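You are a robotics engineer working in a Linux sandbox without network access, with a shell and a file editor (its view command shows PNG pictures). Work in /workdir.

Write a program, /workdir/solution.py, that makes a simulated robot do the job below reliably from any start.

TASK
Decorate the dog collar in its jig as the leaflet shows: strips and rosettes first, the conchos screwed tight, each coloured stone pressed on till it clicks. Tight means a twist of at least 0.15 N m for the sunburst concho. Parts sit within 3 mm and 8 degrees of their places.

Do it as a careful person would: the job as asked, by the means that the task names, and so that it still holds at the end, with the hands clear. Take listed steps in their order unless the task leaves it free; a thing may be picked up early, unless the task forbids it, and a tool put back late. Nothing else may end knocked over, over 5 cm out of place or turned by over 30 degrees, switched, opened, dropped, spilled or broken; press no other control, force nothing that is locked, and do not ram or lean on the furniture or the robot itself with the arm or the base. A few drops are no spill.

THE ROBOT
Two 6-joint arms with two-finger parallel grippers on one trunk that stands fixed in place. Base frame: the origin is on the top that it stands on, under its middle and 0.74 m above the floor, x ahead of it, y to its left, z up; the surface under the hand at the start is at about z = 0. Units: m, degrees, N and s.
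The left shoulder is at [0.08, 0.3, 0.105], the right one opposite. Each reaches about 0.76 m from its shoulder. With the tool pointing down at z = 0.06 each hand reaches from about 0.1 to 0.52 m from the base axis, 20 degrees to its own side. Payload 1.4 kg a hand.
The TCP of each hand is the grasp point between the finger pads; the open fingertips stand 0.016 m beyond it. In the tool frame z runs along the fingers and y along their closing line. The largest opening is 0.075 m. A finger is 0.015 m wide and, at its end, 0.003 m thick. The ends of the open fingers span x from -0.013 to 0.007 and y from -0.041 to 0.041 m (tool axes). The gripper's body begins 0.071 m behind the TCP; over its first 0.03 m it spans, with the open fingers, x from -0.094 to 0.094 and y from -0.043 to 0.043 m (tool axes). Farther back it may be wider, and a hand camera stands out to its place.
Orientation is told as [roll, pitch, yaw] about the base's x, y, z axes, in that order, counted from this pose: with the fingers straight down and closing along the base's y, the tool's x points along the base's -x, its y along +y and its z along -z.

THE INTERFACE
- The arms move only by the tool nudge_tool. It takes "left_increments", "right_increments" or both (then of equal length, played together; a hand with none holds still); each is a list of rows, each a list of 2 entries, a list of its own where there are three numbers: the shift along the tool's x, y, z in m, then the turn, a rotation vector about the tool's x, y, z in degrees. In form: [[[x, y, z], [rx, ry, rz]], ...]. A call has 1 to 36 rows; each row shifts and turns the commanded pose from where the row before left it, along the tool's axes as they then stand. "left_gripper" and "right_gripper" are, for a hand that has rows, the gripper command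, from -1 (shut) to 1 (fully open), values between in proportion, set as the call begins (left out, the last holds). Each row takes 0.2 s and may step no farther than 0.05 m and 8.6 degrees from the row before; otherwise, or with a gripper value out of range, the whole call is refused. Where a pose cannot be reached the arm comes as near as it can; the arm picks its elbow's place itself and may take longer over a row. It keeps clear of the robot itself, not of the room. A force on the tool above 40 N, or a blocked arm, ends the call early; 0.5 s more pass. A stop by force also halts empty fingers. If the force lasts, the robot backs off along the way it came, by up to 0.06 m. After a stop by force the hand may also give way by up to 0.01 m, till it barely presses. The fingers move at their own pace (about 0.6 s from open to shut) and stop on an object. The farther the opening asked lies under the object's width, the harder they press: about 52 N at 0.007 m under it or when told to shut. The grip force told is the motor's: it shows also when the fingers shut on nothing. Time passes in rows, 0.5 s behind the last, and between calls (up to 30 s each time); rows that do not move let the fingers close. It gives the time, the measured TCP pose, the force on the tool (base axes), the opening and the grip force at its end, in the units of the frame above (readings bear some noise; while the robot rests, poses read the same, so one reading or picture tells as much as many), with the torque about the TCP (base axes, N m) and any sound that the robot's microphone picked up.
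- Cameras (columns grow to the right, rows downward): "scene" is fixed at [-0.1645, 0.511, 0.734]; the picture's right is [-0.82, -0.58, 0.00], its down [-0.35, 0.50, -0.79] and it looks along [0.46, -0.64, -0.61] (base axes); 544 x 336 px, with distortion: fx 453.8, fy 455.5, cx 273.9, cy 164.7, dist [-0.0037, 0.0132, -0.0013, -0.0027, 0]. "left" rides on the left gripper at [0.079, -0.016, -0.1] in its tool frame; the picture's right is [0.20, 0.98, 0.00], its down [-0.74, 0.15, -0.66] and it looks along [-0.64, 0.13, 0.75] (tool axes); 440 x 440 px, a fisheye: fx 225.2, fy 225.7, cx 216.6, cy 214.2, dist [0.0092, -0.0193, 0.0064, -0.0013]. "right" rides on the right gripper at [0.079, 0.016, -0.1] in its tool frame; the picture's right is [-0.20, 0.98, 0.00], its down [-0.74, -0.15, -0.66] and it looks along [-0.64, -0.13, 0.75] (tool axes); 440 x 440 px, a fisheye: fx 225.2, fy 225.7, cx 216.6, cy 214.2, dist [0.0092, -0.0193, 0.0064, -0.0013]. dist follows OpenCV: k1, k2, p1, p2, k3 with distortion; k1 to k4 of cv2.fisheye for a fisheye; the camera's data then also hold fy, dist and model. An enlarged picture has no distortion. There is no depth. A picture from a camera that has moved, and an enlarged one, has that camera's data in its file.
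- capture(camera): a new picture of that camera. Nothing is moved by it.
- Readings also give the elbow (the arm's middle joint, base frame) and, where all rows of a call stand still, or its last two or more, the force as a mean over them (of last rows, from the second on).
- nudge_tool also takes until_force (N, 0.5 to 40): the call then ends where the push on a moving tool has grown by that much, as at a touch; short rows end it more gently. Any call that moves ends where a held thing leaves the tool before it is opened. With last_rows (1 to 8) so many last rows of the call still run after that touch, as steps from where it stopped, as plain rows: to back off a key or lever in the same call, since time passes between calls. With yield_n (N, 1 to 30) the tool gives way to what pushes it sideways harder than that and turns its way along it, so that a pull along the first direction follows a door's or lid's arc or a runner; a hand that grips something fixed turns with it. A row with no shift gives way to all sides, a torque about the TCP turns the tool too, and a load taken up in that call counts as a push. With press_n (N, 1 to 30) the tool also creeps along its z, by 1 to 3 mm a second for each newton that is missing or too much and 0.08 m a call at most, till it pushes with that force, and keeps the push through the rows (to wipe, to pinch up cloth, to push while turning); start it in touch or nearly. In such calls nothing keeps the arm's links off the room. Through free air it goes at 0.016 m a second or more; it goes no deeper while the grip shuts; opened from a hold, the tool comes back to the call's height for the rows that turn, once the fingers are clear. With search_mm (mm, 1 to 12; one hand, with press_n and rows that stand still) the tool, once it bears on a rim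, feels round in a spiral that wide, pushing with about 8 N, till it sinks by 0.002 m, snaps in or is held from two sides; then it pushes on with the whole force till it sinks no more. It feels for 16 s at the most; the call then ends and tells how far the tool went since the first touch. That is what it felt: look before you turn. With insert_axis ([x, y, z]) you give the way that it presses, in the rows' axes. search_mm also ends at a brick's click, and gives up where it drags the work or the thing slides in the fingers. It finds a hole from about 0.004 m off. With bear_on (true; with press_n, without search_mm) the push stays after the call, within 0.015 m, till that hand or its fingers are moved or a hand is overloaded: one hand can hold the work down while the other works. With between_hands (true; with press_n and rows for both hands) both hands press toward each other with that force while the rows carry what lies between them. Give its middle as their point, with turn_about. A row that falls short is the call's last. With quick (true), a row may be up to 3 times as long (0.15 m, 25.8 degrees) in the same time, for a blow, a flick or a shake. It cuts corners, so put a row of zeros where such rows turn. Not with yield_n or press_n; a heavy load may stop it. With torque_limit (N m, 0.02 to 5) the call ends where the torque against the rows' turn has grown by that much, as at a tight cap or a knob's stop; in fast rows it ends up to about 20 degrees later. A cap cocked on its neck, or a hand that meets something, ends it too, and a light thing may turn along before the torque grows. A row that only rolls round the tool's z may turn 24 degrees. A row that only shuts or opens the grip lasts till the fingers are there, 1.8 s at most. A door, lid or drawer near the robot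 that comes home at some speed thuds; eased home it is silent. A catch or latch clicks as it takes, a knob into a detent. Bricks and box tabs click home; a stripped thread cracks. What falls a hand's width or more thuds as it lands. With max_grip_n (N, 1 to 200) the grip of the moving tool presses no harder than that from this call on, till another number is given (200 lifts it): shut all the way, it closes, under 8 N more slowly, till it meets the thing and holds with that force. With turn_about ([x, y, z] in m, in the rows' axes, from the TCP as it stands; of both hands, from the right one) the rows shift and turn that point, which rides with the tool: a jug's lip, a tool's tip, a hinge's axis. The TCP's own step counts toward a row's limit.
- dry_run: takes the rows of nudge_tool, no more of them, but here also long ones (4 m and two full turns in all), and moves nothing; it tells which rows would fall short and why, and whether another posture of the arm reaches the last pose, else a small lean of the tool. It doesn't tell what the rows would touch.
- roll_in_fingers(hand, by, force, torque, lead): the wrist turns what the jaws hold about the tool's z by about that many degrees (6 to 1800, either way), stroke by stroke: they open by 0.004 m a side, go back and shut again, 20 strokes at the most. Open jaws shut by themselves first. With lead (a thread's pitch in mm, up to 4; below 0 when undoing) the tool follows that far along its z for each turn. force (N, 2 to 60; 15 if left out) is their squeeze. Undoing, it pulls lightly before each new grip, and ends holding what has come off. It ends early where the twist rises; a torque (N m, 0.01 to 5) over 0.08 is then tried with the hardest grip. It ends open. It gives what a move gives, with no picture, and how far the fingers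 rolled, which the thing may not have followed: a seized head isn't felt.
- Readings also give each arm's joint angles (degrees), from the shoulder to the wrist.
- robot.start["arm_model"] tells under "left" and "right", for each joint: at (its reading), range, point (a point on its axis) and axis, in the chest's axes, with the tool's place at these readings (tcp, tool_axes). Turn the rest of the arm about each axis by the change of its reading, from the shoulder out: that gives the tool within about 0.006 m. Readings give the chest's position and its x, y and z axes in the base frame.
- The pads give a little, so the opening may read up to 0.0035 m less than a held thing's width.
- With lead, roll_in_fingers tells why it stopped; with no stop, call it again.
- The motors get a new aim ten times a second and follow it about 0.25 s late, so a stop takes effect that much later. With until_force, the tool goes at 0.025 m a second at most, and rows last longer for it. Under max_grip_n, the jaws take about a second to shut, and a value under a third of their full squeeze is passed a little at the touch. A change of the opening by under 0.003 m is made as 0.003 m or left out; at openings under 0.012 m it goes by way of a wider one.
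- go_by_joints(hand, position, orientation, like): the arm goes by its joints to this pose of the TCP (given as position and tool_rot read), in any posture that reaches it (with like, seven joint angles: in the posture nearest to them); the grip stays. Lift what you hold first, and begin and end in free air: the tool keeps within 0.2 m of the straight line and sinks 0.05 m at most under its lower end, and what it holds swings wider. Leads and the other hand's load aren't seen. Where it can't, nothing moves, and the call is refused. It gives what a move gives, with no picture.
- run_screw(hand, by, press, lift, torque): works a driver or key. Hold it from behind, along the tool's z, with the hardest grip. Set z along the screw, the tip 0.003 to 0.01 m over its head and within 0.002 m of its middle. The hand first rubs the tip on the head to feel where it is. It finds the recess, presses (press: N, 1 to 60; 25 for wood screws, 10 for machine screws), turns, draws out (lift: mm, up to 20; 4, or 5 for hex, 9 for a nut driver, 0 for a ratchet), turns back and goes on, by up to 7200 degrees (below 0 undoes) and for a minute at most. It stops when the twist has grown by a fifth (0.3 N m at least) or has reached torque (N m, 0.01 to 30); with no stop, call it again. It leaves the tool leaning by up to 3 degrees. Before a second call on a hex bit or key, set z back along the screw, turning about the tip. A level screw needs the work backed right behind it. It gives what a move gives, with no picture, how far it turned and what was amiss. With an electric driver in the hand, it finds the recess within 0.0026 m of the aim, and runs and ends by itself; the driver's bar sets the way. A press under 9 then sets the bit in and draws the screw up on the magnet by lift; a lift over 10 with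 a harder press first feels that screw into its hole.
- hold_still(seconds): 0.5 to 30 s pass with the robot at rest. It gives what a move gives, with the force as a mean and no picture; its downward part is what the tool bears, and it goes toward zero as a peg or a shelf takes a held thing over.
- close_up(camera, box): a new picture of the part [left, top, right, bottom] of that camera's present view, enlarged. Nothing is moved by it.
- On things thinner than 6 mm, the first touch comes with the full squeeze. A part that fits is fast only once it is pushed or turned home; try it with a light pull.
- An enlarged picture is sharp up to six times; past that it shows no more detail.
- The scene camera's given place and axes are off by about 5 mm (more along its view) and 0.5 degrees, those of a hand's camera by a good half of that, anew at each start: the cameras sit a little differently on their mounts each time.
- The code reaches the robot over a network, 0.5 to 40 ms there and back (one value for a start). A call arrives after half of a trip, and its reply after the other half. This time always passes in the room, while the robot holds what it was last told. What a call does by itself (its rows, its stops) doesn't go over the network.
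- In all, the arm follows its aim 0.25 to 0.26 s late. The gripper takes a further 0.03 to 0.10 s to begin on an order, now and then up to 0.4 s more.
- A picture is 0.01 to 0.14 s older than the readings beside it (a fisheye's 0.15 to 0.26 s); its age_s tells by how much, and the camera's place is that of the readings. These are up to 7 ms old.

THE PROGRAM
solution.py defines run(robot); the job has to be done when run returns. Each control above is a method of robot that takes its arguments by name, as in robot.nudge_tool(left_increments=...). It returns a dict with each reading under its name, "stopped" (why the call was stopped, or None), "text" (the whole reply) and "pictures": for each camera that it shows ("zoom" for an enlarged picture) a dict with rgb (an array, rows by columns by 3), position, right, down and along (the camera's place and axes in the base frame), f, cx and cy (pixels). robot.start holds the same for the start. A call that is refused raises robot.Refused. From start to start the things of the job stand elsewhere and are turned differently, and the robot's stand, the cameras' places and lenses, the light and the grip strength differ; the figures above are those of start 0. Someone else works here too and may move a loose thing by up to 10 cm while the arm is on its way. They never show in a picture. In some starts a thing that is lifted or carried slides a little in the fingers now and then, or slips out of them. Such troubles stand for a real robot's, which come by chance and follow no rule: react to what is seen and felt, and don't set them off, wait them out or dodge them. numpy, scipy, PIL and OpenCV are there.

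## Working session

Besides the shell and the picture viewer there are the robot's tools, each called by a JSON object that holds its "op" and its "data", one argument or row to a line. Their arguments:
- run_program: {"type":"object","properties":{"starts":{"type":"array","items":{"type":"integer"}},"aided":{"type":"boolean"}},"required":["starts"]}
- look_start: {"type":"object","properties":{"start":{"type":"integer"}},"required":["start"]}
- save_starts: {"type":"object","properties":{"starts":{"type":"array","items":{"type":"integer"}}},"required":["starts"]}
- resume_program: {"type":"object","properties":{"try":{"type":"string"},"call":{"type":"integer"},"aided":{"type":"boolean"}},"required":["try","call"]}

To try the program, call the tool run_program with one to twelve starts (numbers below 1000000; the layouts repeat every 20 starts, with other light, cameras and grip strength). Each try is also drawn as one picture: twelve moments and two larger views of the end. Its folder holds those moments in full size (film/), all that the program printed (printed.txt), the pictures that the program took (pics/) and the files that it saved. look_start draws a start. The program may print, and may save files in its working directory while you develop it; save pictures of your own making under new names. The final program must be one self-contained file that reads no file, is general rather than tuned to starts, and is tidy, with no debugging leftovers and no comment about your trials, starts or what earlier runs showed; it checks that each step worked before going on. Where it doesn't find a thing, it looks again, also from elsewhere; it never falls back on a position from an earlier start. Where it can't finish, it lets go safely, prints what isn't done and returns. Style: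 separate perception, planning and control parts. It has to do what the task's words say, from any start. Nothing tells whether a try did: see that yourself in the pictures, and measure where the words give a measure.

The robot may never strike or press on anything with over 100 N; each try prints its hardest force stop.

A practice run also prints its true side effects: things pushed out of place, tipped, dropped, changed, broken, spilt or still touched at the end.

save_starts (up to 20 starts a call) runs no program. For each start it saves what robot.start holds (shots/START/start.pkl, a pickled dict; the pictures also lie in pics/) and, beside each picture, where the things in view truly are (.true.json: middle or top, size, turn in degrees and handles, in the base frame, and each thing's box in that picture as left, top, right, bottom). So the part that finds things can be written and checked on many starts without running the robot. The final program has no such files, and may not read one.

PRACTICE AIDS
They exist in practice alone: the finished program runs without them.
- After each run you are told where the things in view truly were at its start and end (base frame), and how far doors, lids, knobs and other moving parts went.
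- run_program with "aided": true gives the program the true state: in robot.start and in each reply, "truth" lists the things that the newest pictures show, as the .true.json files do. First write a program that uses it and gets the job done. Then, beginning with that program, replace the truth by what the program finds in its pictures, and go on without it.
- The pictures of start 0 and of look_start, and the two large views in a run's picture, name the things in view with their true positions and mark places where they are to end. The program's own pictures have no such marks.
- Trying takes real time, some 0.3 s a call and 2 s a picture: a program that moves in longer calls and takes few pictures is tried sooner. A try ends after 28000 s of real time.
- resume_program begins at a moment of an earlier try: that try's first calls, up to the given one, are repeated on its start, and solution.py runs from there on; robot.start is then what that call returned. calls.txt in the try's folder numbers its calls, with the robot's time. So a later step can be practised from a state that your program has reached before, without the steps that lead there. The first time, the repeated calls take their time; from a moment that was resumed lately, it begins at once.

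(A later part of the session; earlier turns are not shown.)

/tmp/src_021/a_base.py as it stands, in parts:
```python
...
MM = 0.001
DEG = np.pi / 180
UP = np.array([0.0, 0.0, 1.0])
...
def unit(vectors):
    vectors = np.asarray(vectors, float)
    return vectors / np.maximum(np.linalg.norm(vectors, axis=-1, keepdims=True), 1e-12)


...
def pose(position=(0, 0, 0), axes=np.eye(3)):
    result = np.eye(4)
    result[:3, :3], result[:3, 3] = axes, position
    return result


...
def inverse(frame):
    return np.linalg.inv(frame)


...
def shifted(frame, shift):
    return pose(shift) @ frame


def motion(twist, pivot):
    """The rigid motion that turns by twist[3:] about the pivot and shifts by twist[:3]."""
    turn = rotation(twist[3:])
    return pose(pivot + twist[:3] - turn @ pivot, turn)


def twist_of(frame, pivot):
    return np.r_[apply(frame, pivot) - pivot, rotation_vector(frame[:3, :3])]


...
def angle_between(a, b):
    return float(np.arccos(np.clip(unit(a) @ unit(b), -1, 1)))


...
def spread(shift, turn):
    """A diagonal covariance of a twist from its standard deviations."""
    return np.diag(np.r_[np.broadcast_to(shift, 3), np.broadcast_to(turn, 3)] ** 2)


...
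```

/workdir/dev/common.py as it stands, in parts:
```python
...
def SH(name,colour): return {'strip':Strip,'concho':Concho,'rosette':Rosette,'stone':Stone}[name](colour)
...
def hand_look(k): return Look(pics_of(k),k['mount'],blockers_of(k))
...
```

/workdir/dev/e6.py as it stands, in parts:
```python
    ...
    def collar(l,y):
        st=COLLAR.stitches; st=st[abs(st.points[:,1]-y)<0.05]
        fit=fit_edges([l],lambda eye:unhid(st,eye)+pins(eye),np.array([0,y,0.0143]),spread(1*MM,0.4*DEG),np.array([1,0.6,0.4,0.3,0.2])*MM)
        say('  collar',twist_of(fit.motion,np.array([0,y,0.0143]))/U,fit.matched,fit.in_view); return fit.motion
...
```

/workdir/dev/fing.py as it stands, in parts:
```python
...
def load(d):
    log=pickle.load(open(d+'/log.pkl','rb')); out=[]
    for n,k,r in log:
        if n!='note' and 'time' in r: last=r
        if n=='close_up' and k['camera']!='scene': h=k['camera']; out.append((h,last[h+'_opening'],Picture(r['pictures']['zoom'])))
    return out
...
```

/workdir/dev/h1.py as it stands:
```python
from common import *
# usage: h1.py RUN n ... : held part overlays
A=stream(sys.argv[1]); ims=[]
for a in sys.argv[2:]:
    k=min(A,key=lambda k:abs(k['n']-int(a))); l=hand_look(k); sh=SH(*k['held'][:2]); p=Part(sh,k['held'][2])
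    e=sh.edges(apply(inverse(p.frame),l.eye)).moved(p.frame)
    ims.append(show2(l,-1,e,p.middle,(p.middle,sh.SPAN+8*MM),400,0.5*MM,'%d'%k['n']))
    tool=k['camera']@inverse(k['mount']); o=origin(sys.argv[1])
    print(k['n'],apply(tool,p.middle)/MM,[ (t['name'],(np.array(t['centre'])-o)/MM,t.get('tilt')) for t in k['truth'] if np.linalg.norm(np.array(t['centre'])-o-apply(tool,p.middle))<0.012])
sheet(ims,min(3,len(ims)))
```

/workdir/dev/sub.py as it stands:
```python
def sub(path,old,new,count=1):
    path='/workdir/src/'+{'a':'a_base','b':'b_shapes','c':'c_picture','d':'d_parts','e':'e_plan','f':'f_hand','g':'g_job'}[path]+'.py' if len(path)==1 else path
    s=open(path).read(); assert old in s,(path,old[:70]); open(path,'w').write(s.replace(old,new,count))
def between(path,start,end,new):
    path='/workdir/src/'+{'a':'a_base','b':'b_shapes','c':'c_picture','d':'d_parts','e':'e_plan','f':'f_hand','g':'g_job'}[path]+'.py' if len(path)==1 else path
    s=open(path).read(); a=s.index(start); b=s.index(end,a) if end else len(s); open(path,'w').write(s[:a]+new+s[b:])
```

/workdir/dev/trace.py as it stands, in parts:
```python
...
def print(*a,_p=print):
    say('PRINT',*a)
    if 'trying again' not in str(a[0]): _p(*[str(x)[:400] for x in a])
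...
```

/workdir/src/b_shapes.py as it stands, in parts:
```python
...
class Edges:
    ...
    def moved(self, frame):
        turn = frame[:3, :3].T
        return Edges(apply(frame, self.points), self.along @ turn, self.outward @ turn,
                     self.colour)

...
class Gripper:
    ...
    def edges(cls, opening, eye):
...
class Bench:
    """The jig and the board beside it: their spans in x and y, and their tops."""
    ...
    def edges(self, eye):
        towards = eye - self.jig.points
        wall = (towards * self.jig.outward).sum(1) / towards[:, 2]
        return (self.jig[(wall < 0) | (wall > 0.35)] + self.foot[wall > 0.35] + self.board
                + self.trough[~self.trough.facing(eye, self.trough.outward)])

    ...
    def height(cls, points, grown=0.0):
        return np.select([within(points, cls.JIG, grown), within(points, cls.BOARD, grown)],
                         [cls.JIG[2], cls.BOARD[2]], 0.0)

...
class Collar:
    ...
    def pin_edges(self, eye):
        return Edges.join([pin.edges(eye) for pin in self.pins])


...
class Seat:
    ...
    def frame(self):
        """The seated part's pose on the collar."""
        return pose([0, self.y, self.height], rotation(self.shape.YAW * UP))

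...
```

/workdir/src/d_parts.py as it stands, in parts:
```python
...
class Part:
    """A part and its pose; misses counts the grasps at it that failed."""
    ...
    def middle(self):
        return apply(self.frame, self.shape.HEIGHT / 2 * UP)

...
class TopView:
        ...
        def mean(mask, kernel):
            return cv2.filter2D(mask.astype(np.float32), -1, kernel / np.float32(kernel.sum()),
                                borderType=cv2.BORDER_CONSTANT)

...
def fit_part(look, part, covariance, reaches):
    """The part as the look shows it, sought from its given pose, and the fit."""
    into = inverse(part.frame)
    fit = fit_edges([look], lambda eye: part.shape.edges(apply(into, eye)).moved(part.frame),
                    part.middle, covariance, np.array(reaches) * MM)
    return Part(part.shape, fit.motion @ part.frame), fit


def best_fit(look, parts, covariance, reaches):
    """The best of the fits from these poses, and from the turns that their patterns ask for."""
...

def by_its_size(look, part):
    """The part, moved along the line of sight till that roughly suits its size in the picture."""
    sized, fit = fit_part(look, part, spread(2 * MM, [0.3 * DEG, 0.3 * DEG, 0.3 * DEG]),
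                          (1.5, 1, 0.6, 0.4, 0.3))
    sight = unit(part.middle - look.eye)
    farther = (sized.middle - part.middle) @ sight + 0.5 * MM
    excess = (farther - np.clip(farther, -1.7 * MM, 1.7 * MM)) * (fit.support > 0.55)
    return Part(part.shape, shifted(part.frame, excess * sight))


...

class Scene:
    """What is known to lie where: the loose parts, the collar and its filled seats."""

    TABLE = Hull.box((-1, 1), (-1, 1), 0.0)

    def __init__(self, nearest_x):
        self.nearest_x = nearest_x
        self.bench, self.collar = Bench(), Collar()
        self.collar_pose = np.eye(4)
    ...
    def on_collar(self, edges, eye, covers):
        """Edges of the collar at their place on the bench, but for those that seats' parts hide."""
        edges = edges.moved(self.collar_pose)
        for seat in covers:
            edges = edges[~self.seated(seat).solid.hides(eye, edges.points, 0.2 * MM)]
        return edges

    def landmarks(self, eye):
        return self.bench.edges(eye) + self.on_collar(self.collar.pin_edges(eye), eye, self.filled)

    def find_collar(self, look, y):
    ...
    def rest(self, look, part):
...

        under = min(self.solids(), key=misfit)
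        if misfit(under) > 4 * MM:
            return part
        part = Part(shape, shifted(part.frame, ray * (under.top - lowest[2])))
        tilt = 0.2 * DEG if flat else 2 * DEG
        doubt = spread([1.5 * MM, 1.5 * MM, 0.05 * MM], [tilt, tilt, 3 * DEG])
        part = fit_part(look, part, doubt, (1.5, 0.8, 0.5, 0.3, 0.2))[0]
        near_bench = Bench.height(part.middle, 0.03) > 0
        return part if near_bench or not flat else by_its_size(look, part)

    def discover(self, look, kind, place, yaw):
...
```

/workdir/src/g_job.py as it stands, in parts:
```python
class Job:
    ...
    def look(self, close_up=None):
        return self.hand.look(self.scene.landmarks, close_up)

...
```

```bash
cd /workdir/dev; python3 h1.py 023_start72 864 867 871; cp ../pics/m1.png /tmp/a.png; python3 h1.py 023_start74 593 596 600; python3 -c "
import cv2,numpy as np
cv2.imwrite('/workdir/pics/m1.png',np.vstack([cv2.imread('/tmp/a.png'),cv2.imread('/workdir/pics/m1.png')]))"; awk '$1>=848 && $1<=875' ../runs/023_start72/verbose.txt | cut -c1-170 | grep -v -E "look|collar";  awk '$1>=575 && $1<=602' ../runs/023_start74/verbose.txt | cut -c1-170 | grep -v -E "look|collar"
```

```text
864 [  -1.27 -159.83   41.84] [('stone stud', array([  -2., -158.,   42.]), 7)]
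868 [   0.52 -160.16   30.03] [('stone stud', array([   0., -160.,   31.]), 6)]
872 [   0.27 -159.89   23.75] [('stone stud', array([  -1., -160.,   24.]), 6)]
593 [  2.42 128.29  34.42] [('stone stud', array([  0., 132.,  36.]), 6)]
597 [ -1.   126.77  29.26] [('stone stud', array([ -2., 129.,  32.]), 4)]
601 [  0.71 127.83  25.07] [('leather overlay strip', array([  0., 127.,  15.]), 0), ('stone stud', array([ -1., 130.,  28.]), 3)]
849   refresh True blue stone [198.2  73.9   0.0] t0
849 GRASP stone -0.16 ('right', 'blue stone [198.2  73.9   0.0] t0', '[196.9  73.2  18.1] [-60   0   6]', 0.026, 5.6) 1.9s
852   JUMP r [-2.0 -0.3 -5.1]
852   settle [-2.0 -0.3 -5.1 -0.4  0.4  0.1] F [ 2.2  1.6 -0.8] q [12, 10, 92, -46, -1, 4] [5, -28, -11, -3, 3, -1]
854   refresh True blue stone [198.6  73.3   0.0] t0
856   glide [-0.1  0.3  1.2  0.1 -0.0 -0.1] F [-0.4  0.4 -0.3] q [-4, 17, 6, 10, -7, 13] [5, -28, -11, -3, 3, -1]
857   glide [ 1.0  1.9  3.8  0.5 -0.5 -0.0] F [-0.1  0.3  0.5] q [2, -5, -7, -16, -6, 10] [5, -28, -11, -3, 3, -1]
858   glide [-0.6  0.1  2.1  0.1 -0.2  0.1] F [-3.5 -2.4 -0.5] q [1, -11, 39, -3, 3, -2] [5, -28, -11, -3, 3, -1]
860   shut 200 0.0129 57.7
862   travel r 3 [  -0.5 -159.5   61.3] [-60   0   0] err [1.1 0.6 0.6]
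864   held firm 0.74 [ 1.1  0.6  0.8  0.1 -0.3  0.0] [ 0.5  0.6 25.0]
864   PART at [-1.1  2.0 35.9] tilt 1.2
864   on strip [ 0.6 -0.7 -0.4  0.1 -0.7  0.2] 0.66
864   on stone None 0.14
866   settle [ 0.3  0.5  0.2  0.0 -0.1  0.0] F [-0.9 -0.3 -1.3] q [7, 25, 1, 0, 8, 9] [-2, -23, -6, -1, -7, -4]
868   held firm 0.77 [-0.0 -0.1 -0.0  0.1 -0.2  0.0] [ 0.4  0.4 24.9]
868   PART at [ 0.6 -0.2 24.8] tilt 0.4
870   glide [ 0.3  0.2  0.9  0.0 -0.1 -0.2] F [0.6 0.0 0.2] q [2, 13, -6, 16, 5, 23] [-2, -23, -6, -1, -7, -4]
872   held firm 0.76 [ 0.1  0.1  0.1  0.1 -0.2  0.0] [ 0.5  0.5 25.0]
872   PART at [ 0.4 -0.0 18.5] tilt 0.2
873   glide [ 0.8 -0.3  1.3 -0.0 -0.2 -0.0] F [-1.1  0.1  0.4] q [-7, 11, -18, 22, 17, -5] [-2, -23, -6, -1, -7, -4]
874 HEARD snap
576   refresh True red stone [222.5 128.9   0.0] t0
577   discover stone [12.1 44.5] None 0.24
578   discover stone [15.3 -1.2] None 0.39
578 GRASP stone 0.128 ('right', 'red stone [222.5 128.9   0.0] t0', '[221.4 126.9  19.1] [-75   6   6]', 0.026, 7.8) 4.6s
581   JUMP r [0.1 0.3 4.4]
581   settle [ 0.1  0.3  4.4  0.1 -0.3 -0.0] F [-1.0  0.1  1.4] q [6, -28, -46, 44, 12, 5] [-1, 5, 23, -29, 6, 2]
583   refresh True red stone [220.0 128.0   0.1] t0
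585   glide [ 2.7  2.6  3.2  1.0 -0.6 -0.2] F [-2.2 -1.0  0.2] q [-5, -41, -2, -68, -37, 13] [-1, 5, 23, -29, 6, 2]
586   glide [ 2.7  3.6  5.0  1.2 -0.9  0.1] F [0.2 0.3 1.6] q [-1, -60, 1, -86, -48, -7] [-1, 5, 23, -29, 6, 2]
587   glide [ 1.1  0.5  1.3  0.5 -0.5 -0.0] F [-3.0 -1.6 -1.2] q [-4, -66, 75, -76, -15, -4] [-1, 5, 23, -29, 6, 2]
589   shut 200 0.0146 51.3
591   travel r 3 [  0.3 126.2  57.2] [-46   7   0] err [ 2.0  0.2 -3.4]
593   held firm 0.75 [ 1.5 -0.1  1.1  0.1 -0.0  0.0] [ 0.5 -0.1 21.2]
593   PART at [ 1.0  2.9 27.8] tilt 1.4
593   on strip [ 0.2 -0.6 -1.3 -0.6  0.2  0.2] 0.72
593   on stone None 0.37
595   settle [-0.1 -0.2 -1.7 -0.1  0.1  0.1] F [-0.1  0.6  0.7] q [2, 14, 14, -3, -7, -14] [-3, -7, -1, -12, 6, 7]
597   held firm 0.71 [-0.0 -0.0 -0.0  0.1 -0.0  0.0] [ 0.4 -0.2 21.1]
597   PART at [-1.2  0.3 23.2] tilt 0.4
599   glide [ 0.6  1.1  1.4  0.4 -0.1 -0.2] F [-0.3 -0.6 -1.7] q [1, -12, 0, -9, -15, 7] [-3, -7, -1, -12, 6, 7]
601   held firm 0.74 [ 0.0 -0.0  0.0  0.1  0.0  0.0] [ 0.4 -0.2 21.1]
601   PART at [ 0.5  1.4 19.0] tilt 0.7
602   glide [ 0.6 -0.0 -1.0 -0.0 -0.1  0.0] F [ 0.3 -0.9 -1.0] q [-1, 17, 8, -8, 1, -16] [-3, -7, -1, -12, 6, 7]
```

View /workdir/pics/m1.png

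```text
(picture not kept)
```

```bash
cd /workdir; cat src/e_plan.py
```

```text
# ======================================================================================
# Planning
# ======================================================================================

def cheapest(options, further_cost, limit):
    """The (cost, option) that costs least with its further cost, which is found only at need.

    further_cost(option, allowance) gives that cost and the option as it is to be told.
    """
    best = (limit, None)
    for cost, option in sorted(options, key=lambda pair: pair[0]):
        if cost >= best[0]:
            break
        more, option = further_cost(option, best[0] - cost)
        if cost + more < best[0]:
            best = (cost + more, option)
    return best


def tool_axes(yaw, pitch=0.0, roll=0.0):
    """Fingers down, turned about the vertical, then about the closing line and across it."""
    return rotation(yaw * UP) @ rotation([0, pitch, 0]) @ rotation([roll, 0, 0]) @ TOOL_DOWN


def tool_yaw(tool):
    return yaw_of(tool @ pose(axes=TOOL_DOWN))


def between_pads(held):
    """The part as the pads will hold it: midway between them and square to them."""
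    frame, across = held.frame, np.array([0.0, 1.0, 0.0])
    square = turn_onto(frame[:3, 2], frame[:3, 2] * (1 - across))
    if held.shape.name == "strip":
        square = turn_onto(frame[:3, 0], across * np.sign(frame[1, 0]))
    twist = np.r_[-held.middle * across, rotation_vector(square)]
    return Part(held.shape, motion(twist, held.middle) @ frame, held.misses)


@dataclass
class Grasp:
    """A way to take a part; grip is the part's pose in the tool's frame."""

    hand: object
    part: Part
    grip: np.ndarray
    opening: float

    @property
    def tool(self):
        return self.part.frame @ inverse(self.grip)


class Planner:
    """Chooses grasps, places and routes that the arms reach and that keep clear of things.

    A cost of 1 is a small drawback, one of 10 as bad as putting a part down in between.
    """

    CRUISE, LANE, SPARE = 0.075, 0.09, 5 * MM
    MOST_TILT = 12 * DEG
    PITCHES = np.array([0, 6, -6, 12, -12, 20, -20, 28, -28, 35, -35, 40, -40, 44, -44]) * DEG
    # The leaflets lean back behind the board; nothing of them stands before this plane.
    LEAFLET = (np.array([0.24, 0.0, 0.0]), unit([-1.0, 0.0, 0.58]))
    # How far the fingertips reach past the middle of a part's wall, the best first.
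    DEPTHS = {"stone": (1.4, 0.4, -0.8), "concho": (0.8, -0.2, -1.2),
              "rosette": (2.0, 1.2, 0.6), "strip": (1.5, 1.0, 0.6)}

    def __init__(self, scene, hands):
        self.scene, self.hands = scene, hands

    # ---- what a pose costs

    def heading(self, hand, point):
        return unit((point - apply(hand.model.base, hand.chain.points[0])) * [1, 1, 0])

    def crowding(self, hand, joints):
        """The cost of coming near the leaflets, the other hand and the robot's own body."""
        tool, told = hand.model.tool(joints), hand.chain.forward(joints)
        wrist = apply(tool, Gripper.WRIST)
        bulk = np.vstack([apply(tool, np.vstack([Gripper.PALM, Gripper.CAMERA, Gripper.TIP * UP])),
                          wrist + 0.08 * self.heading(hand, wrist)])
        leaflet = ((bulk - self.LEAFLET[0]) @ self.LEAFLET[1]).min()
        other = min(Gripper.BODY.distance(apply(inverse(idle.tool), bulk)).min()
                    for idle in self.hands if idle is not hand)
        foot = hand.chain.points[0, :2]
        palm = apply(told, Gripper.skin(0.04))[:, :2]
        lens = apply(told, hand.model.mount[:3, 3])[:2]
        body = min(np.linalg.norm(palm[:-1] - foot, axis=1).min() - 0.052,
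                   np.linalg.norm(lens - foot) - 0.09, np.linalg.norm(palm, axis=1).min() - 0.055)
        return (max(0.0, 6 * MM - leaflet) / (5 * MM)) ** 2 + (max(0.0, 0.04 - other) / 0.01) ** 2 \
            + (max(0.0, 5 * MM - body) / (2 * MM)) ** 2

    def reach_cost(self, hand, tool, rise):
        """The cost of the arm's postures from this pose to one that much higher."""
        joints = hand.model.joints_for(tool)
        above = None if joints is None else hand.model.joints_for(shifted(tool, rise * UP), joints)
        margin = -1 if above is None else min(hand.chain.margin(joints), hand.chain.margin(above))
        if margin < 1.5 * DEG:
            return np.inf
        return max(0.0, 2 - margin / (3 * DEG)) + self.crowding(hand, joints)

    def touch_cost(self, tool, openings, solids):
        """The cost of the hand's coming near these low things; above them it may come nearer."""
        points = apply(tool, np.vstack([Gripper.skin(opening) for opening in openings]))
        points = points[points[:, 2] < 0.04]
        both = np.vstack([points, points + 3 * MM * UP])
        gaps = np.min([solid.distance(both) for solid in solids], axis=0) / MM
        return 8 * max(0.0, 0.3 - gaps.min()) + 0.6 * max(0.0, 3.3 - gaps[len(points):].min()) ** 2

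    def solids_near(self, point, **which):
        return [solid for solid in self.scene.solids(**which) if solid.distance(point[None])[0] < 0.15]

    # ---- grasps

    def grip_for(self, shape, axes, depth, offset=0.0, along=0.0):
        """The pose in the tool's frame of a part whose axes there are given."""
        lower_edge = max(0.0, shape.RADIUS * abs(axes[1, 2]) - shape.WAIST + 1.5 * MM)
        point = np.array([offset, 0, Gripper.TIP - depth * MM - lower_edge])
        return pose(point, axes) @ pose([0, -along, -shape.WAIST])

    def usual_grip(self, shape):
        turn = rotation(np.pi / 2 * UP) if shape.name == "strip" else np.eye(3)
        return self.grip_for(shape, TOOL_DOWN @ turn, self.DEPTHS[shape.name][0])

    def approaches(self, hand, part, seat_yaws):
        """The tool's orientations that grip the part by its wall, each with its own cost.

        The hand can be at the part's seat with these yaws; the less it has to turn, the better.
        """
        axis, strip = part.frame[:3, 2], part.shape.name == "strip"
        across = part.frame[:3, 0] if strip else np.cross(UP, axis)
        first = np.arctan2(-across[0], across[1]) if strip or np.linalg.norm(across) > 0.1 else 0.0
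        for yaw in wrapped(first + np.arange(0, 360, 180 if strip else 15) * DEG):
            aligned = np.arctan2(axis @ rotation(yaw * UP)[:, 0], axis[2])
            turn = (min(np.abs(wrapped(seat_yaws - yaw)), default=0.0)
                    + 0.3 * abs(wrapped(yaw - tool_yaw(hand.tool))))
            rolls = (0, -0.1, 0.1) + (-0.25, 0.25, -0.4, 0.4) * strip
            for pitch, roll in product([*self.PITCHES, np.clip(aligned, -0.7, 0.7)], rolls):
                axes = tool_axes(yaw, pitch, roll)
                skew, tilt = abs(axes[:, 1] @ axis), abs(wrapped(aligned - pitch))
                if skew > (0.4 if strip else 0.2):
                    continue
                cost = (0.5 * (pitch / (20 * DEG)) ** 2 + 100 * skew ** 2 + 5 * abs(roll)
                        + 0.3 * (yaw / (90 * DEG)) ** 2 + turn)
                if len(seat_yaws) and tilt < self.MOST_TILT:
                    cost += 1.5 * (tilt / self.MOST_TILT) ** 2
                else:
                    cost += 10 + tilt / (20 * DEG) + max(0.0, tilt - 70 * DEG) / (3 * DEG)
                cost += sum(1 + 3 * (name == hand.name and np.trace(missed.T @ axes) > 2.85)
                            for name, missed in part.misses)
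                yield cost, axes

    def best_grip(self, hand, part, axes, solids, allowance):
        """The cost and the grasp at this orientation whose fingers have the most room."""
        shape, width = part.shape, 2 * part.shape.RADIUS
        shifts = ([(0, along * MM) for along in (0, -8, 8, -16, 16, -24, 24)] if shape.name == "strip"
                  else [(offset * MM, 0) for offset in (0, -2.5, 2.5)])
        options = [(0.8 * rank + abs(offset) / (2.5 * MM) + abs(along) / (25 * MM) + narrow,
                    (depth, offset, along, width + spare))
                   for (rank, depth), (offset, along), (narrow, spare) in product(
                       enumerate(self.DEPTHS[shape.name]), shifts, ((0, 10 * MM), (0.8, 6 * MM)))]

        def touch(option, _):
            grip = self.grip_for(shape, axes.T @ part.frame[:3, :3], *option[:3])
            grasp = Grasp(hand, part, grip, option[3])
            return self.touch_cost(grasp.tool, (grasp.opening, width), solids), grasp

        return cheapest(options, touch, allowance)

    def grasp(self, seat):
        """The best grasp at a known part that suits the seat, or None."""
        options, solids, usual = [], {}, self.usual_grip(seat.shape)
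        at_seat = {hand: np.array([tool_yaw(self.holding(usual, seat, yaw, seat.height))
                                   for _, yaw in self.seatings(hand, usual, seat)])
                   for hand in self.hands}
        parts = [part for part in self.scene.loose if part.shape.name == seat.shape.name
                 and (part.shape.colour == seat.shape.colour
                      or part.shape.name == "stone" and part.tilt > 100 * DEG)]
        for part in [part for part in parts if self.scene.is_on(part, seat)] or parts:
            solids[part] = self.solids_near(part.middle, without=part)
            for hand in self.hands:
                far = np.linalg.norm(apply(inverse(hand.model.base), part.middle)[:2]
                                     - hand.chain.points[0, :2])
                way = np.linalg.norm(part.middle - hand.tool[:3, 3]) + abs(part.middle[1] - seat.y)
                options += [(cost + 2 * way + 20 * max(0.0, far - 0.36), (hand, part, axes))
                            for cost, axes in self.approaches(hand, part, at_seat[hand]) if far < 0.56]

        def further_cost(option, allowance):
            hand, part, axes = option
            tool = pose(part.middle - (Gripper.TIP + 2 * MM) * axes[:, 2], axes)
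            reach = self.reach_cost(hand, tool, part.shape.HEIGHT + 5 * MM)
            touch, grasp = self.best_grip(hand, part, axes, solids[part], allowance - reach)
            return (np.inf, None) if grasp is None else (reach + touch, grasp)

        self.last_cost, grasp = cheapest(options, further_cost, 90)
        return grasp

    # ---- places

    def holding(self, grip, seat, yaw, height):
        """The tool's pose that holds the part over the seat, turned by yaw from its own turn."""
        place = self.scene.seated(seat).frame
        return place @ pose((height - seat.height) * UP, rotation(yaw * UP)) @ inverse(grip)

    def seatings(self, hand, grip, seat):
        """The part's yaws on the seat that the hand can hold, with their costs, anticlockwise."""
        shape = seat.shape
        if angle_between(grip[:3, 2], -UP) > self.MOST_TILT + 4 * DEG:
            return []
        level = self.holding(grip, seat, 0.0, seat.height)
        ahead = yaw_of(pose(axes=turn_onto([1, 0, 0], self.heading(hand, level[:3, 3]))))
        step = shape.period if shape.name in ("strip", "rosette") else 15 * DEG
        middle = np.round((ahead - tool_yaw(level)) / step)
        solids, found = self.solids_near(level[:3, 3]), []
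        for yaw in (middle + np.arange(-np.ceil(2 / step), np.ceil(2 / step) + 1)) * step:
            tool = self.holding(grip, seat, yaw, seat.height + 1 * MM)
            cost = self.reach_cost(hand, tool, seat.entry - seat.height + 5 * MM)
            cost += self.touch_cost(tool, (2 * shape.RADIUS + self.SPARE,), solids)
            if cost < 25 and abs(yaw + tool_yaw(level) - ahead) < 2.2:
                found.append((cost, yaw))
        return found

    def seating(self, hand, seat):
        """The yaw at which to set the held part on its seat, or None."""
        grip = hand.held.frame
        if seat.shape.name == "concho":
            sweep = self.sweep(hand, grip, seat)
            return sweep and sweep[0]

        def turning(yaw):
            turn = tool_yaw(self.holding(grip, seat, yaw, seat.height))
            return abs(wrapped(turn - tool_yaw(hand.tool))) + 0.3 * abs(turn)

        found = [(cost + turning(yaw), yaw) for cost, yaw in self.seatings(hand, grip, seat)]
        return min(found)[1] if found else None

    def sweep(self, hand, grip, seat):
        """The first and last yaw of the longest clockwise stroke about the seat, or None."""
        runs = []
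        for cost, yaw in self.seatings(hand, grip, seat):
            if cost < 3:
                joined = runs and yaw - runs[-1][0] < 16 * DEG
                runs.append((yaw, runs[-1][1] if joined else yaw))
        return max(runs, key=lambda run: run[0] - run[1], default=None)

    def resting_place(self, hand, seat):
        """The tool's pose that sets the held part down, as upright as may be, for the seat."""
        held, scene = hand.held, self.scene
        usual = self.usual_grip(held.shape)
        takers = [other for other in self.hands
                  if self.seatings(other, self.usual_grip(seat.shape), seat)] or self.hands
        on_board = level_grid((0.08, 0.16), (-0.24, 0.23), 0.02, Bench.BOARD[2]).reshape(-1, 3)
        beside = level_grid((0.08, 0.16), (0.03, 0.09), 0.02, 0.0).reshape(-1, 3)
        spots = np.vstack([on_board, beside + [0, Bench.BOARD[1][1], 0],
                           beside * [1, -1, 1] + [0, Bench.BOARD[1][0], 0]])
        length = np.outer(np.linspace(-1, 1, 9), [0, held.shape.SPAN - held.shape.RADIUS, 0])
        turns = []
        for turn, pitch in product(np.arange(-180, 180, 22.5) * DEG, self.PITCHES):
            axes = tool_axes(tool_yaw(hand.tool) + turn, pitch)
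            part = Part(held.shape, pose(axes=axes) @ held.frame)
            if held.shape.name != "strip" or abs(part.frame[1, 1]) > 0.9:
                cost = part.tilt / (6 * DEG) + 0.5 * (pitch / (20 * DEG)) ** 2 + 0.5 * abs(turn)
                turns.append((cost, (axes, part)))
        least = min(cost for cost, _ in turns)
        turns = [(cost - least, turn) for cost, turn in turns]

        def crowded(spot):
            room = min(solid.distance(spot + length + 3 * MM * UP).min() for solid in scene.solids()
                       if solid.top > spot[2] + 1 * MM) - held.shape.RADIUS
            return (max(0.0, 0.02 - room) / (5 * MM)) ** 2

        def best_turn(spot, allowance):
            solids = self.solids_near(spot)
            taking = min(self.reach_cost(taker, shifted(pose(axes=rotation(yaw * UP)) @ inverse(usual), spot),
                                         0.03) for taker in takers for yaw in (0, np.pi))

            def cost_of(turn, _):
                axes, part = turn
                under = np.r_[part.middle[:2], part.solid.corners[:, 2].min()]
                tool = pose(spot - under, axes)
                cost = self.touch_cost(shifted(tool, 1 * MM * UP), (2 * held.shape.RADIUS + self.SPARE,),
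                                       solids)
                return cost + self.reach_cost(hand, tool, 0.02), tool

            cost, tool = cheapest(turns, cost_of, allowance - taking)
            return (np.inf, None) if tool is None else (cost + taking, tool)

        options = [(crowded(spot) + 3 * np.linalg.norm(spot - hand.tool[:3, 3]) + abs(spot[1] - seat.y),
                    spot) for spot in spots]
        self.last_cost, tool = cheapest(options, best_turn, 40)
        return tool

    # ---- routes and views

    def reachable(self, hand, tool):
        """The pose, leant outward as far as the arm needs to reach it; None if that fails."""
        axis = np.cross(self.heading(hand, tool[:3, 3]), UP)
        for lean in np.arange(0, 45, 3) * DEG:
            leant = pose(tool[:3, 3], rotation(lean * axis) @ tool[:3, :3])
            joints = hand.model.joints_for(leant)
            if joints is not None and hand.chain.margin(joints) > 1 * DEG:
                return leant
        return None

    def route(self, hand, goal):
        """The poses by way of which the hand goes to the goal; None if it can't."""
        def raised(tool):
            return shifted(tool, max(0.0, self.CRUISE - tool[2, 3]) * UP)

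        def in_lane(tool):
            place = np.r_[self.LANE, raised(tool)[1:3, 3]]
            swing = turn_onto(self.heading(hand, tool[:3, 3]), self.heading(hand, place))
            return pose(place, swing @ rotation(tool_yaw(tool) * UP) @ TOOL_DOWN)

        def cost_of(tools, _):
            tools = [self.reachable(hand, tool) for tool in tools]
            if any(tool is None for tool in tools):
                return np.inf, None
            postures = [hand.joints]
            for tool in tools:
                postures += hand.chain.ramp(postures[-1], hand.model.joints_for(tool))
            return max(self.crowding(hand, joints) for joints in postures), tools

        start = hand.tool
        options = [(0.5 * len(lanes), [raised(start), *map(in_lane, lanes), raised(goal), goal])
                   for lanes in ((), (start,), (goal,), (start, goal))]
        step = difference(goal, start)
        if np.linalg.norm(step[:2]) < 0.015 and np.linalg.norm(step[3:]) < 20 * DEG:
            options.append((-0.1, [goal]))
        return cheapest(options, cost_of, np.inf)[1]

    def views(self, round_number):
        """Hands and poses from which all of the table is seen; each round looks from elsewhere."""
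        aside, nearer = ((0, 0), (0.045, 0.025), (-0.035, -0.02), (0.02, 0.05))[round_number % 4]
        places = ([(0.13, y) for y in (-0.275, -0.165, -0.055, 0.055, 0.165, 0.275)]
                  + [(0.035, y) for y in (0.24, 0.08, -0.08, -0.24)])
        for x, y in places:
            tool = pose([x - nearer, y + aside, 0.15], tool_axes(0.0, -3 * DEG))
            hand = self.hands[int(apply(inverse(self.hands[0].model.base), tool[:3, 3])[1] > 0)]
            for yaw in (0.0, 60 * DEG, -60 * DEG):
                view = self.reachable(hand, tool @ pose(axes=rotation(yaw * UP)))
                if view is not None and self.crowding(hand, hand.model.joints_for(view)) < 6:
                    yield hand, view
                    break

    def parking(self, hand):
        place = apply(hand.model.base, np.r_[0.25, 1.03 * hand.chain.points[0, 1], 0.14])
        return pose([place[0], min(place[1], 0.47), 0.14], TOOL_DOWN)
```

```bash
cd /workdir/dev; cp -r ../src old/src_023; cat sub.py; python3 - <<'E'
from sub import *
between('d','def by_its_size(look, part):','class Scene:','''def farther_by_size(look, part):
    """How much farther from the camera the part seems by its size in the picture."""
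    sized, fit = fit_part(look, part, spread(2 * MM, 0.3 * DEG), (1.5, 1, 0.6, 0.4, 0.3))
    return (sized.middle - part.middle) @ unit(part.middle - look.eye) * (fit.support > 0.3)


def along_sight(look, part, farther):
    return Part(part.shape, shifted(part.frame, farther * unit(part.middle - look.eye)))


def find_held(look, held):
    """The part in the fingers anew; the look and the part's pose are in the tool's frame.

    A stone's outline tells little of its tilt and depth. The tilt is kept unless it has
    slid; the depth comes from its size and from its lying midway between the pads.
    """
    stone, sight = held.shape.name == "stone", unit(held.middle - look.eye)
    doubt, fine = spread(0.8 * MM, [1.5 * DEG, 2 * DEG, 3 * DEG]), (1, 0.6, 0.4, 0.3)
    if stone:
        doubt, fine = spread(1.5 * MM, 0.5 * DEG), (1, 0.8, 0.8)
        doubt[:3, :3] -= 0.999 * (1.5 * MM) ** 2 * np.outer(sight, sight)
    found, fit = best_fit(look, [held], doubt, (3, 2, *fine))
    find_held.info = ["firm", fit.support, twist_of(found.frame @ inverse(held.frame), held.middle)]
    if fit.support < 0.55 or np.linalg.norm(found.middle - held.middle) > 2 * MM:
        slides = product((0, -4 * MM, 4 * MM), (0, 3 * MM), (0, -0.3, 0.3))
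        starts = [Part(held.shape, motion(np.array([x, 0, z, 0, turn, 0]), held.middle) @ held.frame)
                  for x, z, turn in slides]
        doubt = spread([1.5 * MM, 0.7 * MM, 2 * MM], [1.5 * DEG, 10 * DEG, 3 * DEG])
        slid, other = best_fit(look, starts, doubt, (4, 2.5, 1.5, *fine))
        find_held.info += ["slid", other.support, twist_of(slid.frame @ inverse(held.frame), held.middle)]
        plain_to_see = (np.linalg.norm(np.cross(slid.middle - held.middle, sight)) > 1 * MM
                        or angle_between(slid.frame[:3, 2], held.frame[:3, 2]) > 7 * DEG)
        if other.support > fit.support + 0.1 and (plain_to_see or not stone):
            found, fit = slid, other
    if stone:
        cues = [farther_by_size(look, found), -found.middle[1] / unit(found.middle - look.eye)[1]]
        found = along_sight(look, found, 0.7 * np.clip(cues, -4 * MM, 4 * MM).mean())
    return found if fit.support > 0.3 else None


''')
sub('d','''        near_bench = Bench.height(part.middle, 0.03) > 0
        return part if near_bench or not flat else by_its_size(look, part)
''','''        if flat and Bench.height(part.middle, 0.03) == 0:
            # Away from the bench's edges the camera's height is less sure.
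            farther = farther_by_size(look, part)
            part = along_sight(look, part, farther - np.clip(farther, -2.2 * MM, 1.5 * MM))
        return part
''')
sub('d','''        return self.bench.edges(eye) + self.on_collar(self.collar.pin_edges(eye), eye, self.filled)
''','''        """The bench's edges, and the pins as near their usual places as the collar must be."""
        along = self.collar_pose[1, 3]
        pins = self.on_collar(self.collar.pin_edges(eye), eye, self.filled)
        return self.bench.edges(eye) + pins.moved(pose([0, np.clip(along, -MM, MM) - along, 0]))
''')
E
cat > h5.py <<'E'
from common import *
D=pickle.load(open('/tmp/h3.pkl','rb')); R={}; cur=None
for run,n,k,F,far in D:
    sh=SH(*k['held'][:2]); l=hand_look(k)
    if cur!=(run,n): cur=(run,n); p=Part(sh,shifted(k['held'][2],float(sys.argv[1])*MM*UP))
    p=find_held(l,p); t=Part(sh,F); R.setdefault((run[-2:],n,sh.colour),[]).append((p.middle-t.middle)@unit(t.middle-l.eye)/MM)
for c in ('red','blue','white'):
    r=np.array([np.mean(v[1:]) for k,v in R.items() if k[2]==c]); print(c,r.mean().round(2),r.std().round(2),np.sort(r))
E
python3 h5.py 0; python3 h5.py -3
```

```text
def sub(path,old,new,count=1):
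    path='/workdir/src/'+{'a':'a_base','b':'b_shapes','c':'c_picture','d':'d_parts','e':'e_plan','f':'f_hand','g':'g_job'}[path]+'.py' if len(path)==1 else path
    s=open(path).read(); assert old in s,(path,old[:70]); open(path,'w').write(s.replace(old,new,count))
def between(path,start,end,new):
    path='/workdir/src/'+{'a':'a_base','b':'b_shapes','c':'c_picture','d':'d_parts','e':'e_plan','f':'f_hand','g':'g_job'}[path]+'.py' if len(path)==1 else path
    s=open(path).read(); a=s.index(start); b=s.index(end,a) if end else len(s); open(path,'w').write(s[:a]+new+s[b:])
red 0.67 0.62 [-0.29 -0.24 -0.2   0.16  0.2   0.21  0.43  0.54  0.62  0.68  0.69  0.71  0.74  0.75  0.77  0.88  0.88  1.11  1.48  1.59  2.39]
blue 0.16 0.48 [-0.46 -0.4  -0.32 -0.27 -0.21 -0.18 -0.17 -0.01  0.05  0.09  0.12  0.15  0.16  0.22  0.37  0.42  0.5   0.53  0.92  1.65]
white -0.52 0.33 [-1.13 -0.97 -0.96 -0.85 -0.8  -0.76 -0.7  -0.6  -0.56 -0.56 -0.54 -0.52 -0.46 -0.42 -0.38 -0.37 -0.33 -0.3  -0.26 -0.2  -0.16  0.4 ]
red 0.59 0.84 [-0.5  -0.47 -0.34 -0.31 -0.06  0.07  0.13  0.27  0.32  0.42  0.5   0.52  0.53  0.57  0.69  0.94  1.02  1.57  1.69  1.71  3.04]
blue 0.09 0.47 [-0.55 -0.53 -0.48 -0.29 -0.26 -0.2  -0.17 -0.14 -0.04  0.01  0.13  0.17  0.22  0.23  0.32  0.36  0.4   0.42  0.71  1.55]
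white -0.61 0.43 [-1.1  -1.09 -1.02 -1.   -0.92 -0.87 -0.86 -0.84 -0.74 -0.7  -0.7  -0.63 -0.59 -0.55 -0.53 -0.53 -0.49 -0.48 -0.47 -0.32  0.07  0.92]
```

```bash
cd /workdir/runs; awk '$1>=715' 023_start74/verbose.txt | grep -v -E "look|collar|PRINT|travel" | cut -c1-175 | head -80
```

```text
719   on stone [ 0.3  0.1  0.0  0.9  0.1 -0.0] 0.54
719 DONE the red stone -128 mm from the middle t=1715 real=2373
719 GRASP stone -0.16 ('left', 'blue stone [165.9 240.1   5.0] t38', '[165.5 247.4  21.5] [-87 -20   0]', 0.026, 13.7) 0.3s
724   refresh True blue stone [165.6 237.4   5.3] t42
725   discover stone [-40.8 157.3] None 0.38
725 GRASP stone -0.16 ('left', 'blue stone [165.6 237.4   5.3] t42', '[164.0 247.0  21.8] [-80 -28   0]', 0.026, 14.0) 0.3s
727   settle [ 0.7 -1.2  0.4 -0.1 -0.0 -0.3] F [ 0.6 -0.1  0.0] q [12, 25, -17, 12, -6, -10] [-3, -12, -5, 2, 1, -2]
729   refresh True blue stone [165.3 236.7   5.2] t40
731   glide [ 0.8  1.1  0.6  0.1 -0.2 -0.0] F [ 0.1  0.9 -0.5] q [-11, 6, -1, 2, 12, -17] [-3, -12, -5, 2, 1, -2]
733   shut 200 0.0146 50.9
735 TROUBLE the left hand fell short of its goal
737   JUMP l [ 0.8  0.7 -2.6]
737 REST [78.1 19.3 27.0] [-159   12    0] 0.9231102563448431 15.1s
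740   held firm 0.87 [ 0.8  0.3  0.5 -0.0 -0.3 -0.0] [-1.2  0.3 19.4]
742   glide [ 0.1  0.6  1.0  0.1 -0.1 -0.1] F [0.2 0.8 0.1] q [2, 2, 1, 22, 11, -6] [-3, -12, -5, 2, 1, -2]
746   refresh True blue stone [82.6 21.6  8.0] t0
747   discover stone [75.5 67.6] None 0.19
747 GRASP stone -0.16 ('left', 'blue stone [82.6 21.6  8.0] t0', '[82.6 21.6 26.2] [-75   0   0]', 0.026, 12.5) 2.7s
751   refresh True blue stone [83.9 21.0  8.0] t0
751 GRASP stone -0.16 ('left', 'blue stone [83.9 21.0  8.0] t0', '[83.9 21.1 26.2] [-75   0   0]', 0.026, 12.1) 1.6s
753   settle [-0.1  0.1 -0.8 -0.0 -0.0 -0.1] F [ 0.2 -0.3 -0.5] q [4, 6, 26, -22, 0, -6] [-3, -11, -7, 6, 0, 2]
755   refresh True blue stone [83.9 20.3  8.0] t0
757   glide [ 0.4  0.4  0.1 -0.1  0.0  0.1] F [-0.8  0.1 -0.6] q [-8, 0, 23, -18, -10, -8] [-3, -11, -7, 6, 0, 2]
759   shut 200 0.0146 51.3
760 REST [ 80.0 120.0  25.1] [-75   0   0] 0.595285658843691 7.7s
763   held firm 0.97 [ 1.0  0.1  0.7  0.0 -0.0 -0.0] [ 0.6  0.2 18.3]
765   glide [ 0.0  0.9  1.7  0.0 -0.0  0.1] F [-1.0  0.7 -0.1] q [-5, -12, -1, 25, 4, -2] [-3, -11, -7, 6, 0, 2]
766   glide [ 0.5 -0.1  3.3  0.1 -0.2 -0.0] F [0.5 0.1 1.2] q [8, -9, -43, 55, 22, 2] [-3, -11, -7, 6, 0, 2]
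767   glide [ 0.1  0.2  1.2 -0.0 -0.1 -0.0] F [-0.7  0.2 -0.7] q [4, -9, 6, 2, 8, -3] [-3, -11, -7, 6, 0, 2]
771   refresh True blue stone [ 81.1 121.6   8.0] t0
771 GRASP stone -0.16 ('left', 'blue stone [ 81.1 121.6   8.0] t0', '[ 81.0 121.6  26.2] [-75   0   0]', 0.026, 10.8) 1.6s
775   refresh True blue stone [ 81.0 121.6   8.0] t0
775 GRASP stone -0.16 ('left', 'blue stone [ 81.0 121.6   8.0] t0', '[ 81.0 121.7  26.2] [-75   0   0]', 0.026, 10.8) 2.1s
777   settle [-0.1 -0.4  0.9 -0.0  0.1 -0.0] F [-0.9  1.1 -0.8] q [-2, 15, -32, 37, -17, -4] [2, -11, 15, -18, 10, 4]
779   refresh True blue stone [ 81.1 121.5   8.0] t0
781   glide [-0.3  1.2 -0.3  0.2  0.0  0.2] F [ 1.0 -1.1 -0.9] q [-8, 7, 3, 21, 4, 8] [2, -11, 15, -18, 10, 4]
783   shut 200 0.0146 50.5
784 REST [ 79.2 -80.6  24.7] [38  0  0] 1.677089635227341 7.9s
787   held firm 0.95 [-0.1  0.1 -0.1  0.0 -0.1  0.0] [-1.2  0.1 16.7]
789   glide [-1.0 -0.7  2.3 -0.5 -0.1 -0.1] F [-0.2  0.8  0.0] q [6, -54, 58, -32, -28, -5] [2, -11, 15, -18, 10, 4]
790   glide [ 0.6 -1.7  3.4 -0.5 -0.4 -0.1] F [-2.0  2.6  0.6] q [4, -12, -50, 15, -7, -8] [2, -11, 15, -18, 10, 4]
794   refresh True blue stone [ 80.0 -81.2   8.0] t0
794 GRASP stone -0.16 ('left', 'blue stone [ 80.0 -81.2   8.0] t0', '[ 80.0 -81.2  26.2] [45  0  0]', 0.026, 13.6) 1.7s
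798   refresh True blue stone [ 79.9 -82.2   8.0] t0
798 GRASP stone -0.16 ('left', 'blue stone [ 79.9 -82.2   8.0] t0', '[ 79.9 -82.2  26.2] [45  0  0]', 0.026, 13.5) 1.7s
799   settle [-0.1 -0.0 -0.3  0.0 -0.0  0.0] F [ 0.7 -1.7  0.8] q [0, 9, -7, 12, -6, 3] [1, -11, 12, -16, 9, 1]
801   refresh True blue stone [ 79.9 -82.4   8.0] t0
803   glide [ 1.5 -1.2  1.3 -0.3 -0.4  0.0] F [-0.9  2.3 -0.5] q [-5, 1, -25, -12, 3, -1] [1, -11, 12, -16, 9, 1]
804   glide [-0.5 -0.4  1.8 -0.1 -0.3 -0.2] F [ 1.8 -2.4  1.3] q [12, -28, 17, -4, 9, -5] [1, -11, 12, -16, 9, 1]
806   shut 200 0.0146 51.5
807 REST [ 79.8 119.8  25.3] [45  0  0] 0.9030213897038821 14.0s
810   held firm 0.97 [ 1.3  0.2  0.9 -0.0 -0.1  0.0] [ 0.9  0.2 18.1]
812   glide [-0.5 -0.7  0.8 -0.3 -0.1 -0.1] F [-0.5 -0.1  0.6] q [4, -16, 7, -2, -26, -1] [1, -11, 12, -16, 9, 1]
816   refresh True blue stone [ 79.3 119.1   8.0] t0
816 GRASP stone -0.16 ('left', 'blue stone [ 79.3 119.1   8.0] t0', '[ 79.2 119.1  26.2] [45  0  0]', 0.026, 10.7) 2.0s
820   refresh True blue stone [ 79.3 118.9   8.0] t0
820 GRASP stone -0.16 ('left', 'blue stone [ 79.3 118.9   8.0] t0', '[ 79.2 118.9  26.2] [45  0  0]', 0.026, 10.7) 3.4s
822   settle [-0.4 -0.7 -1.0  0.1  0.1 -0.2] F [ 1.7 -1.1  0.5] q [9, 34, -8, 2, -11, -2] [0, -21, 4, -4, 12, -2]
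824   refresh True blue stone [ 79.3 119.2   8.0] t0
826   glide [-0.6  0.6 -0.4  0.1 -0.1  0.1] F [-0.1  0.6 -0.1] q [2, 4, 27, -12, -4, 10] [0, -21, 4, -4, 12, -2]
828   shut 200 0.0146 51.1
829 REST [79.8 -0.2 24.6] [45  0  0] 0.5344850029591386 0.7s
832   held firm 0.97 [ 0.3  0.1  0.2  0.0 -0.1 -0.0] [-0.0  0.1 16.9]
834   glide [ 0.2  0.3  1.0 -0.2 -0.2  0.1] F [ 0.1 -0.1  0.1] q [-3, -15, 31, -23, -8, 13] [0, -21, 4, -4, 12, -2]
838   refresh True blue stone [80.2  1.1  8.0] t0
838 GRASP stone -0.16 ('left', 'blue stone [80.2  1.1  8.0] t0', '[80.1  1.0 26.2] [45  0  0]', 0.026, 12.2) 2.0s
842   refresh True blue stone [80.1  1.1  8.0] t0
842 GRASP stone -0.16 ('left', 'blue stone [80.1  1.1  8.0] t0', '[80.1  1.1 26.2] [45  0  0]', 0.026, 12.2) 1.7s
844   settle [ 0.3  1.1 -0.1  0.1  0.0  0.1] F [-0.2  0.3 -0.5] q [-5, 18, 12, 7, 1, 2] [0, -20, -7, -3, 5, -2]
846   refresh True blue stone [80.1  1.2  8.0] t0
848   glide [ 0.0 -0.4  0.9 -0.0 -0.2 -0.0] F [ 0.5  0.4 -0.1] q [9, 9, 2, 3, 8, 8] [0, -20, -7, -3, 5, -2]
850   shut 200 0.0146 50.9
851 REST [ 80.6 -99.4  26.6] [45  6  0] 2.8220585860368494 6.2s
854   held firm 0.93 [ 0.5  0.1  0.4 -0.0 -0.1  0.0] [ 0.0  0.1 18.3]
856   glide [ 1.4 -0.4  2.6 -0.3 -0.4 -0.1] F [ 1.9 -3.3  1.3] q [-4, -4, -11, -3, 15, -8] [0, -20, -7, -3, 5, -2]
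857   glide [ 1.6 -1.0  7.0 -0.7 -0.3  0.2] F [ 1.5 -1.2  1.1] q [-13, -18, -72, 45, -19, 9] [0, -20, -7, -3, 5, -2]
859   glide [ 0.7 -0.4 -0.5 -0.1 -0.1  0.1] F [ 2.2 -3.3  1.1] q [-2, 25, 8, -16, 1, 10] [0, -20, -7, -3, 5, -2]
863   refresh True blue stone [  78.7 -101.5    8.0] t0
863 GRASP stone -0.16 ('left', 'blue stone [  78.7 -101.5    8.0] t0', '[  77.7 -100.5   26.1] [45  0 -6]', 0.026, 15.3) 4.3s
867   refresh True blue stone [  78.9 -101.8    8.0] t0
```

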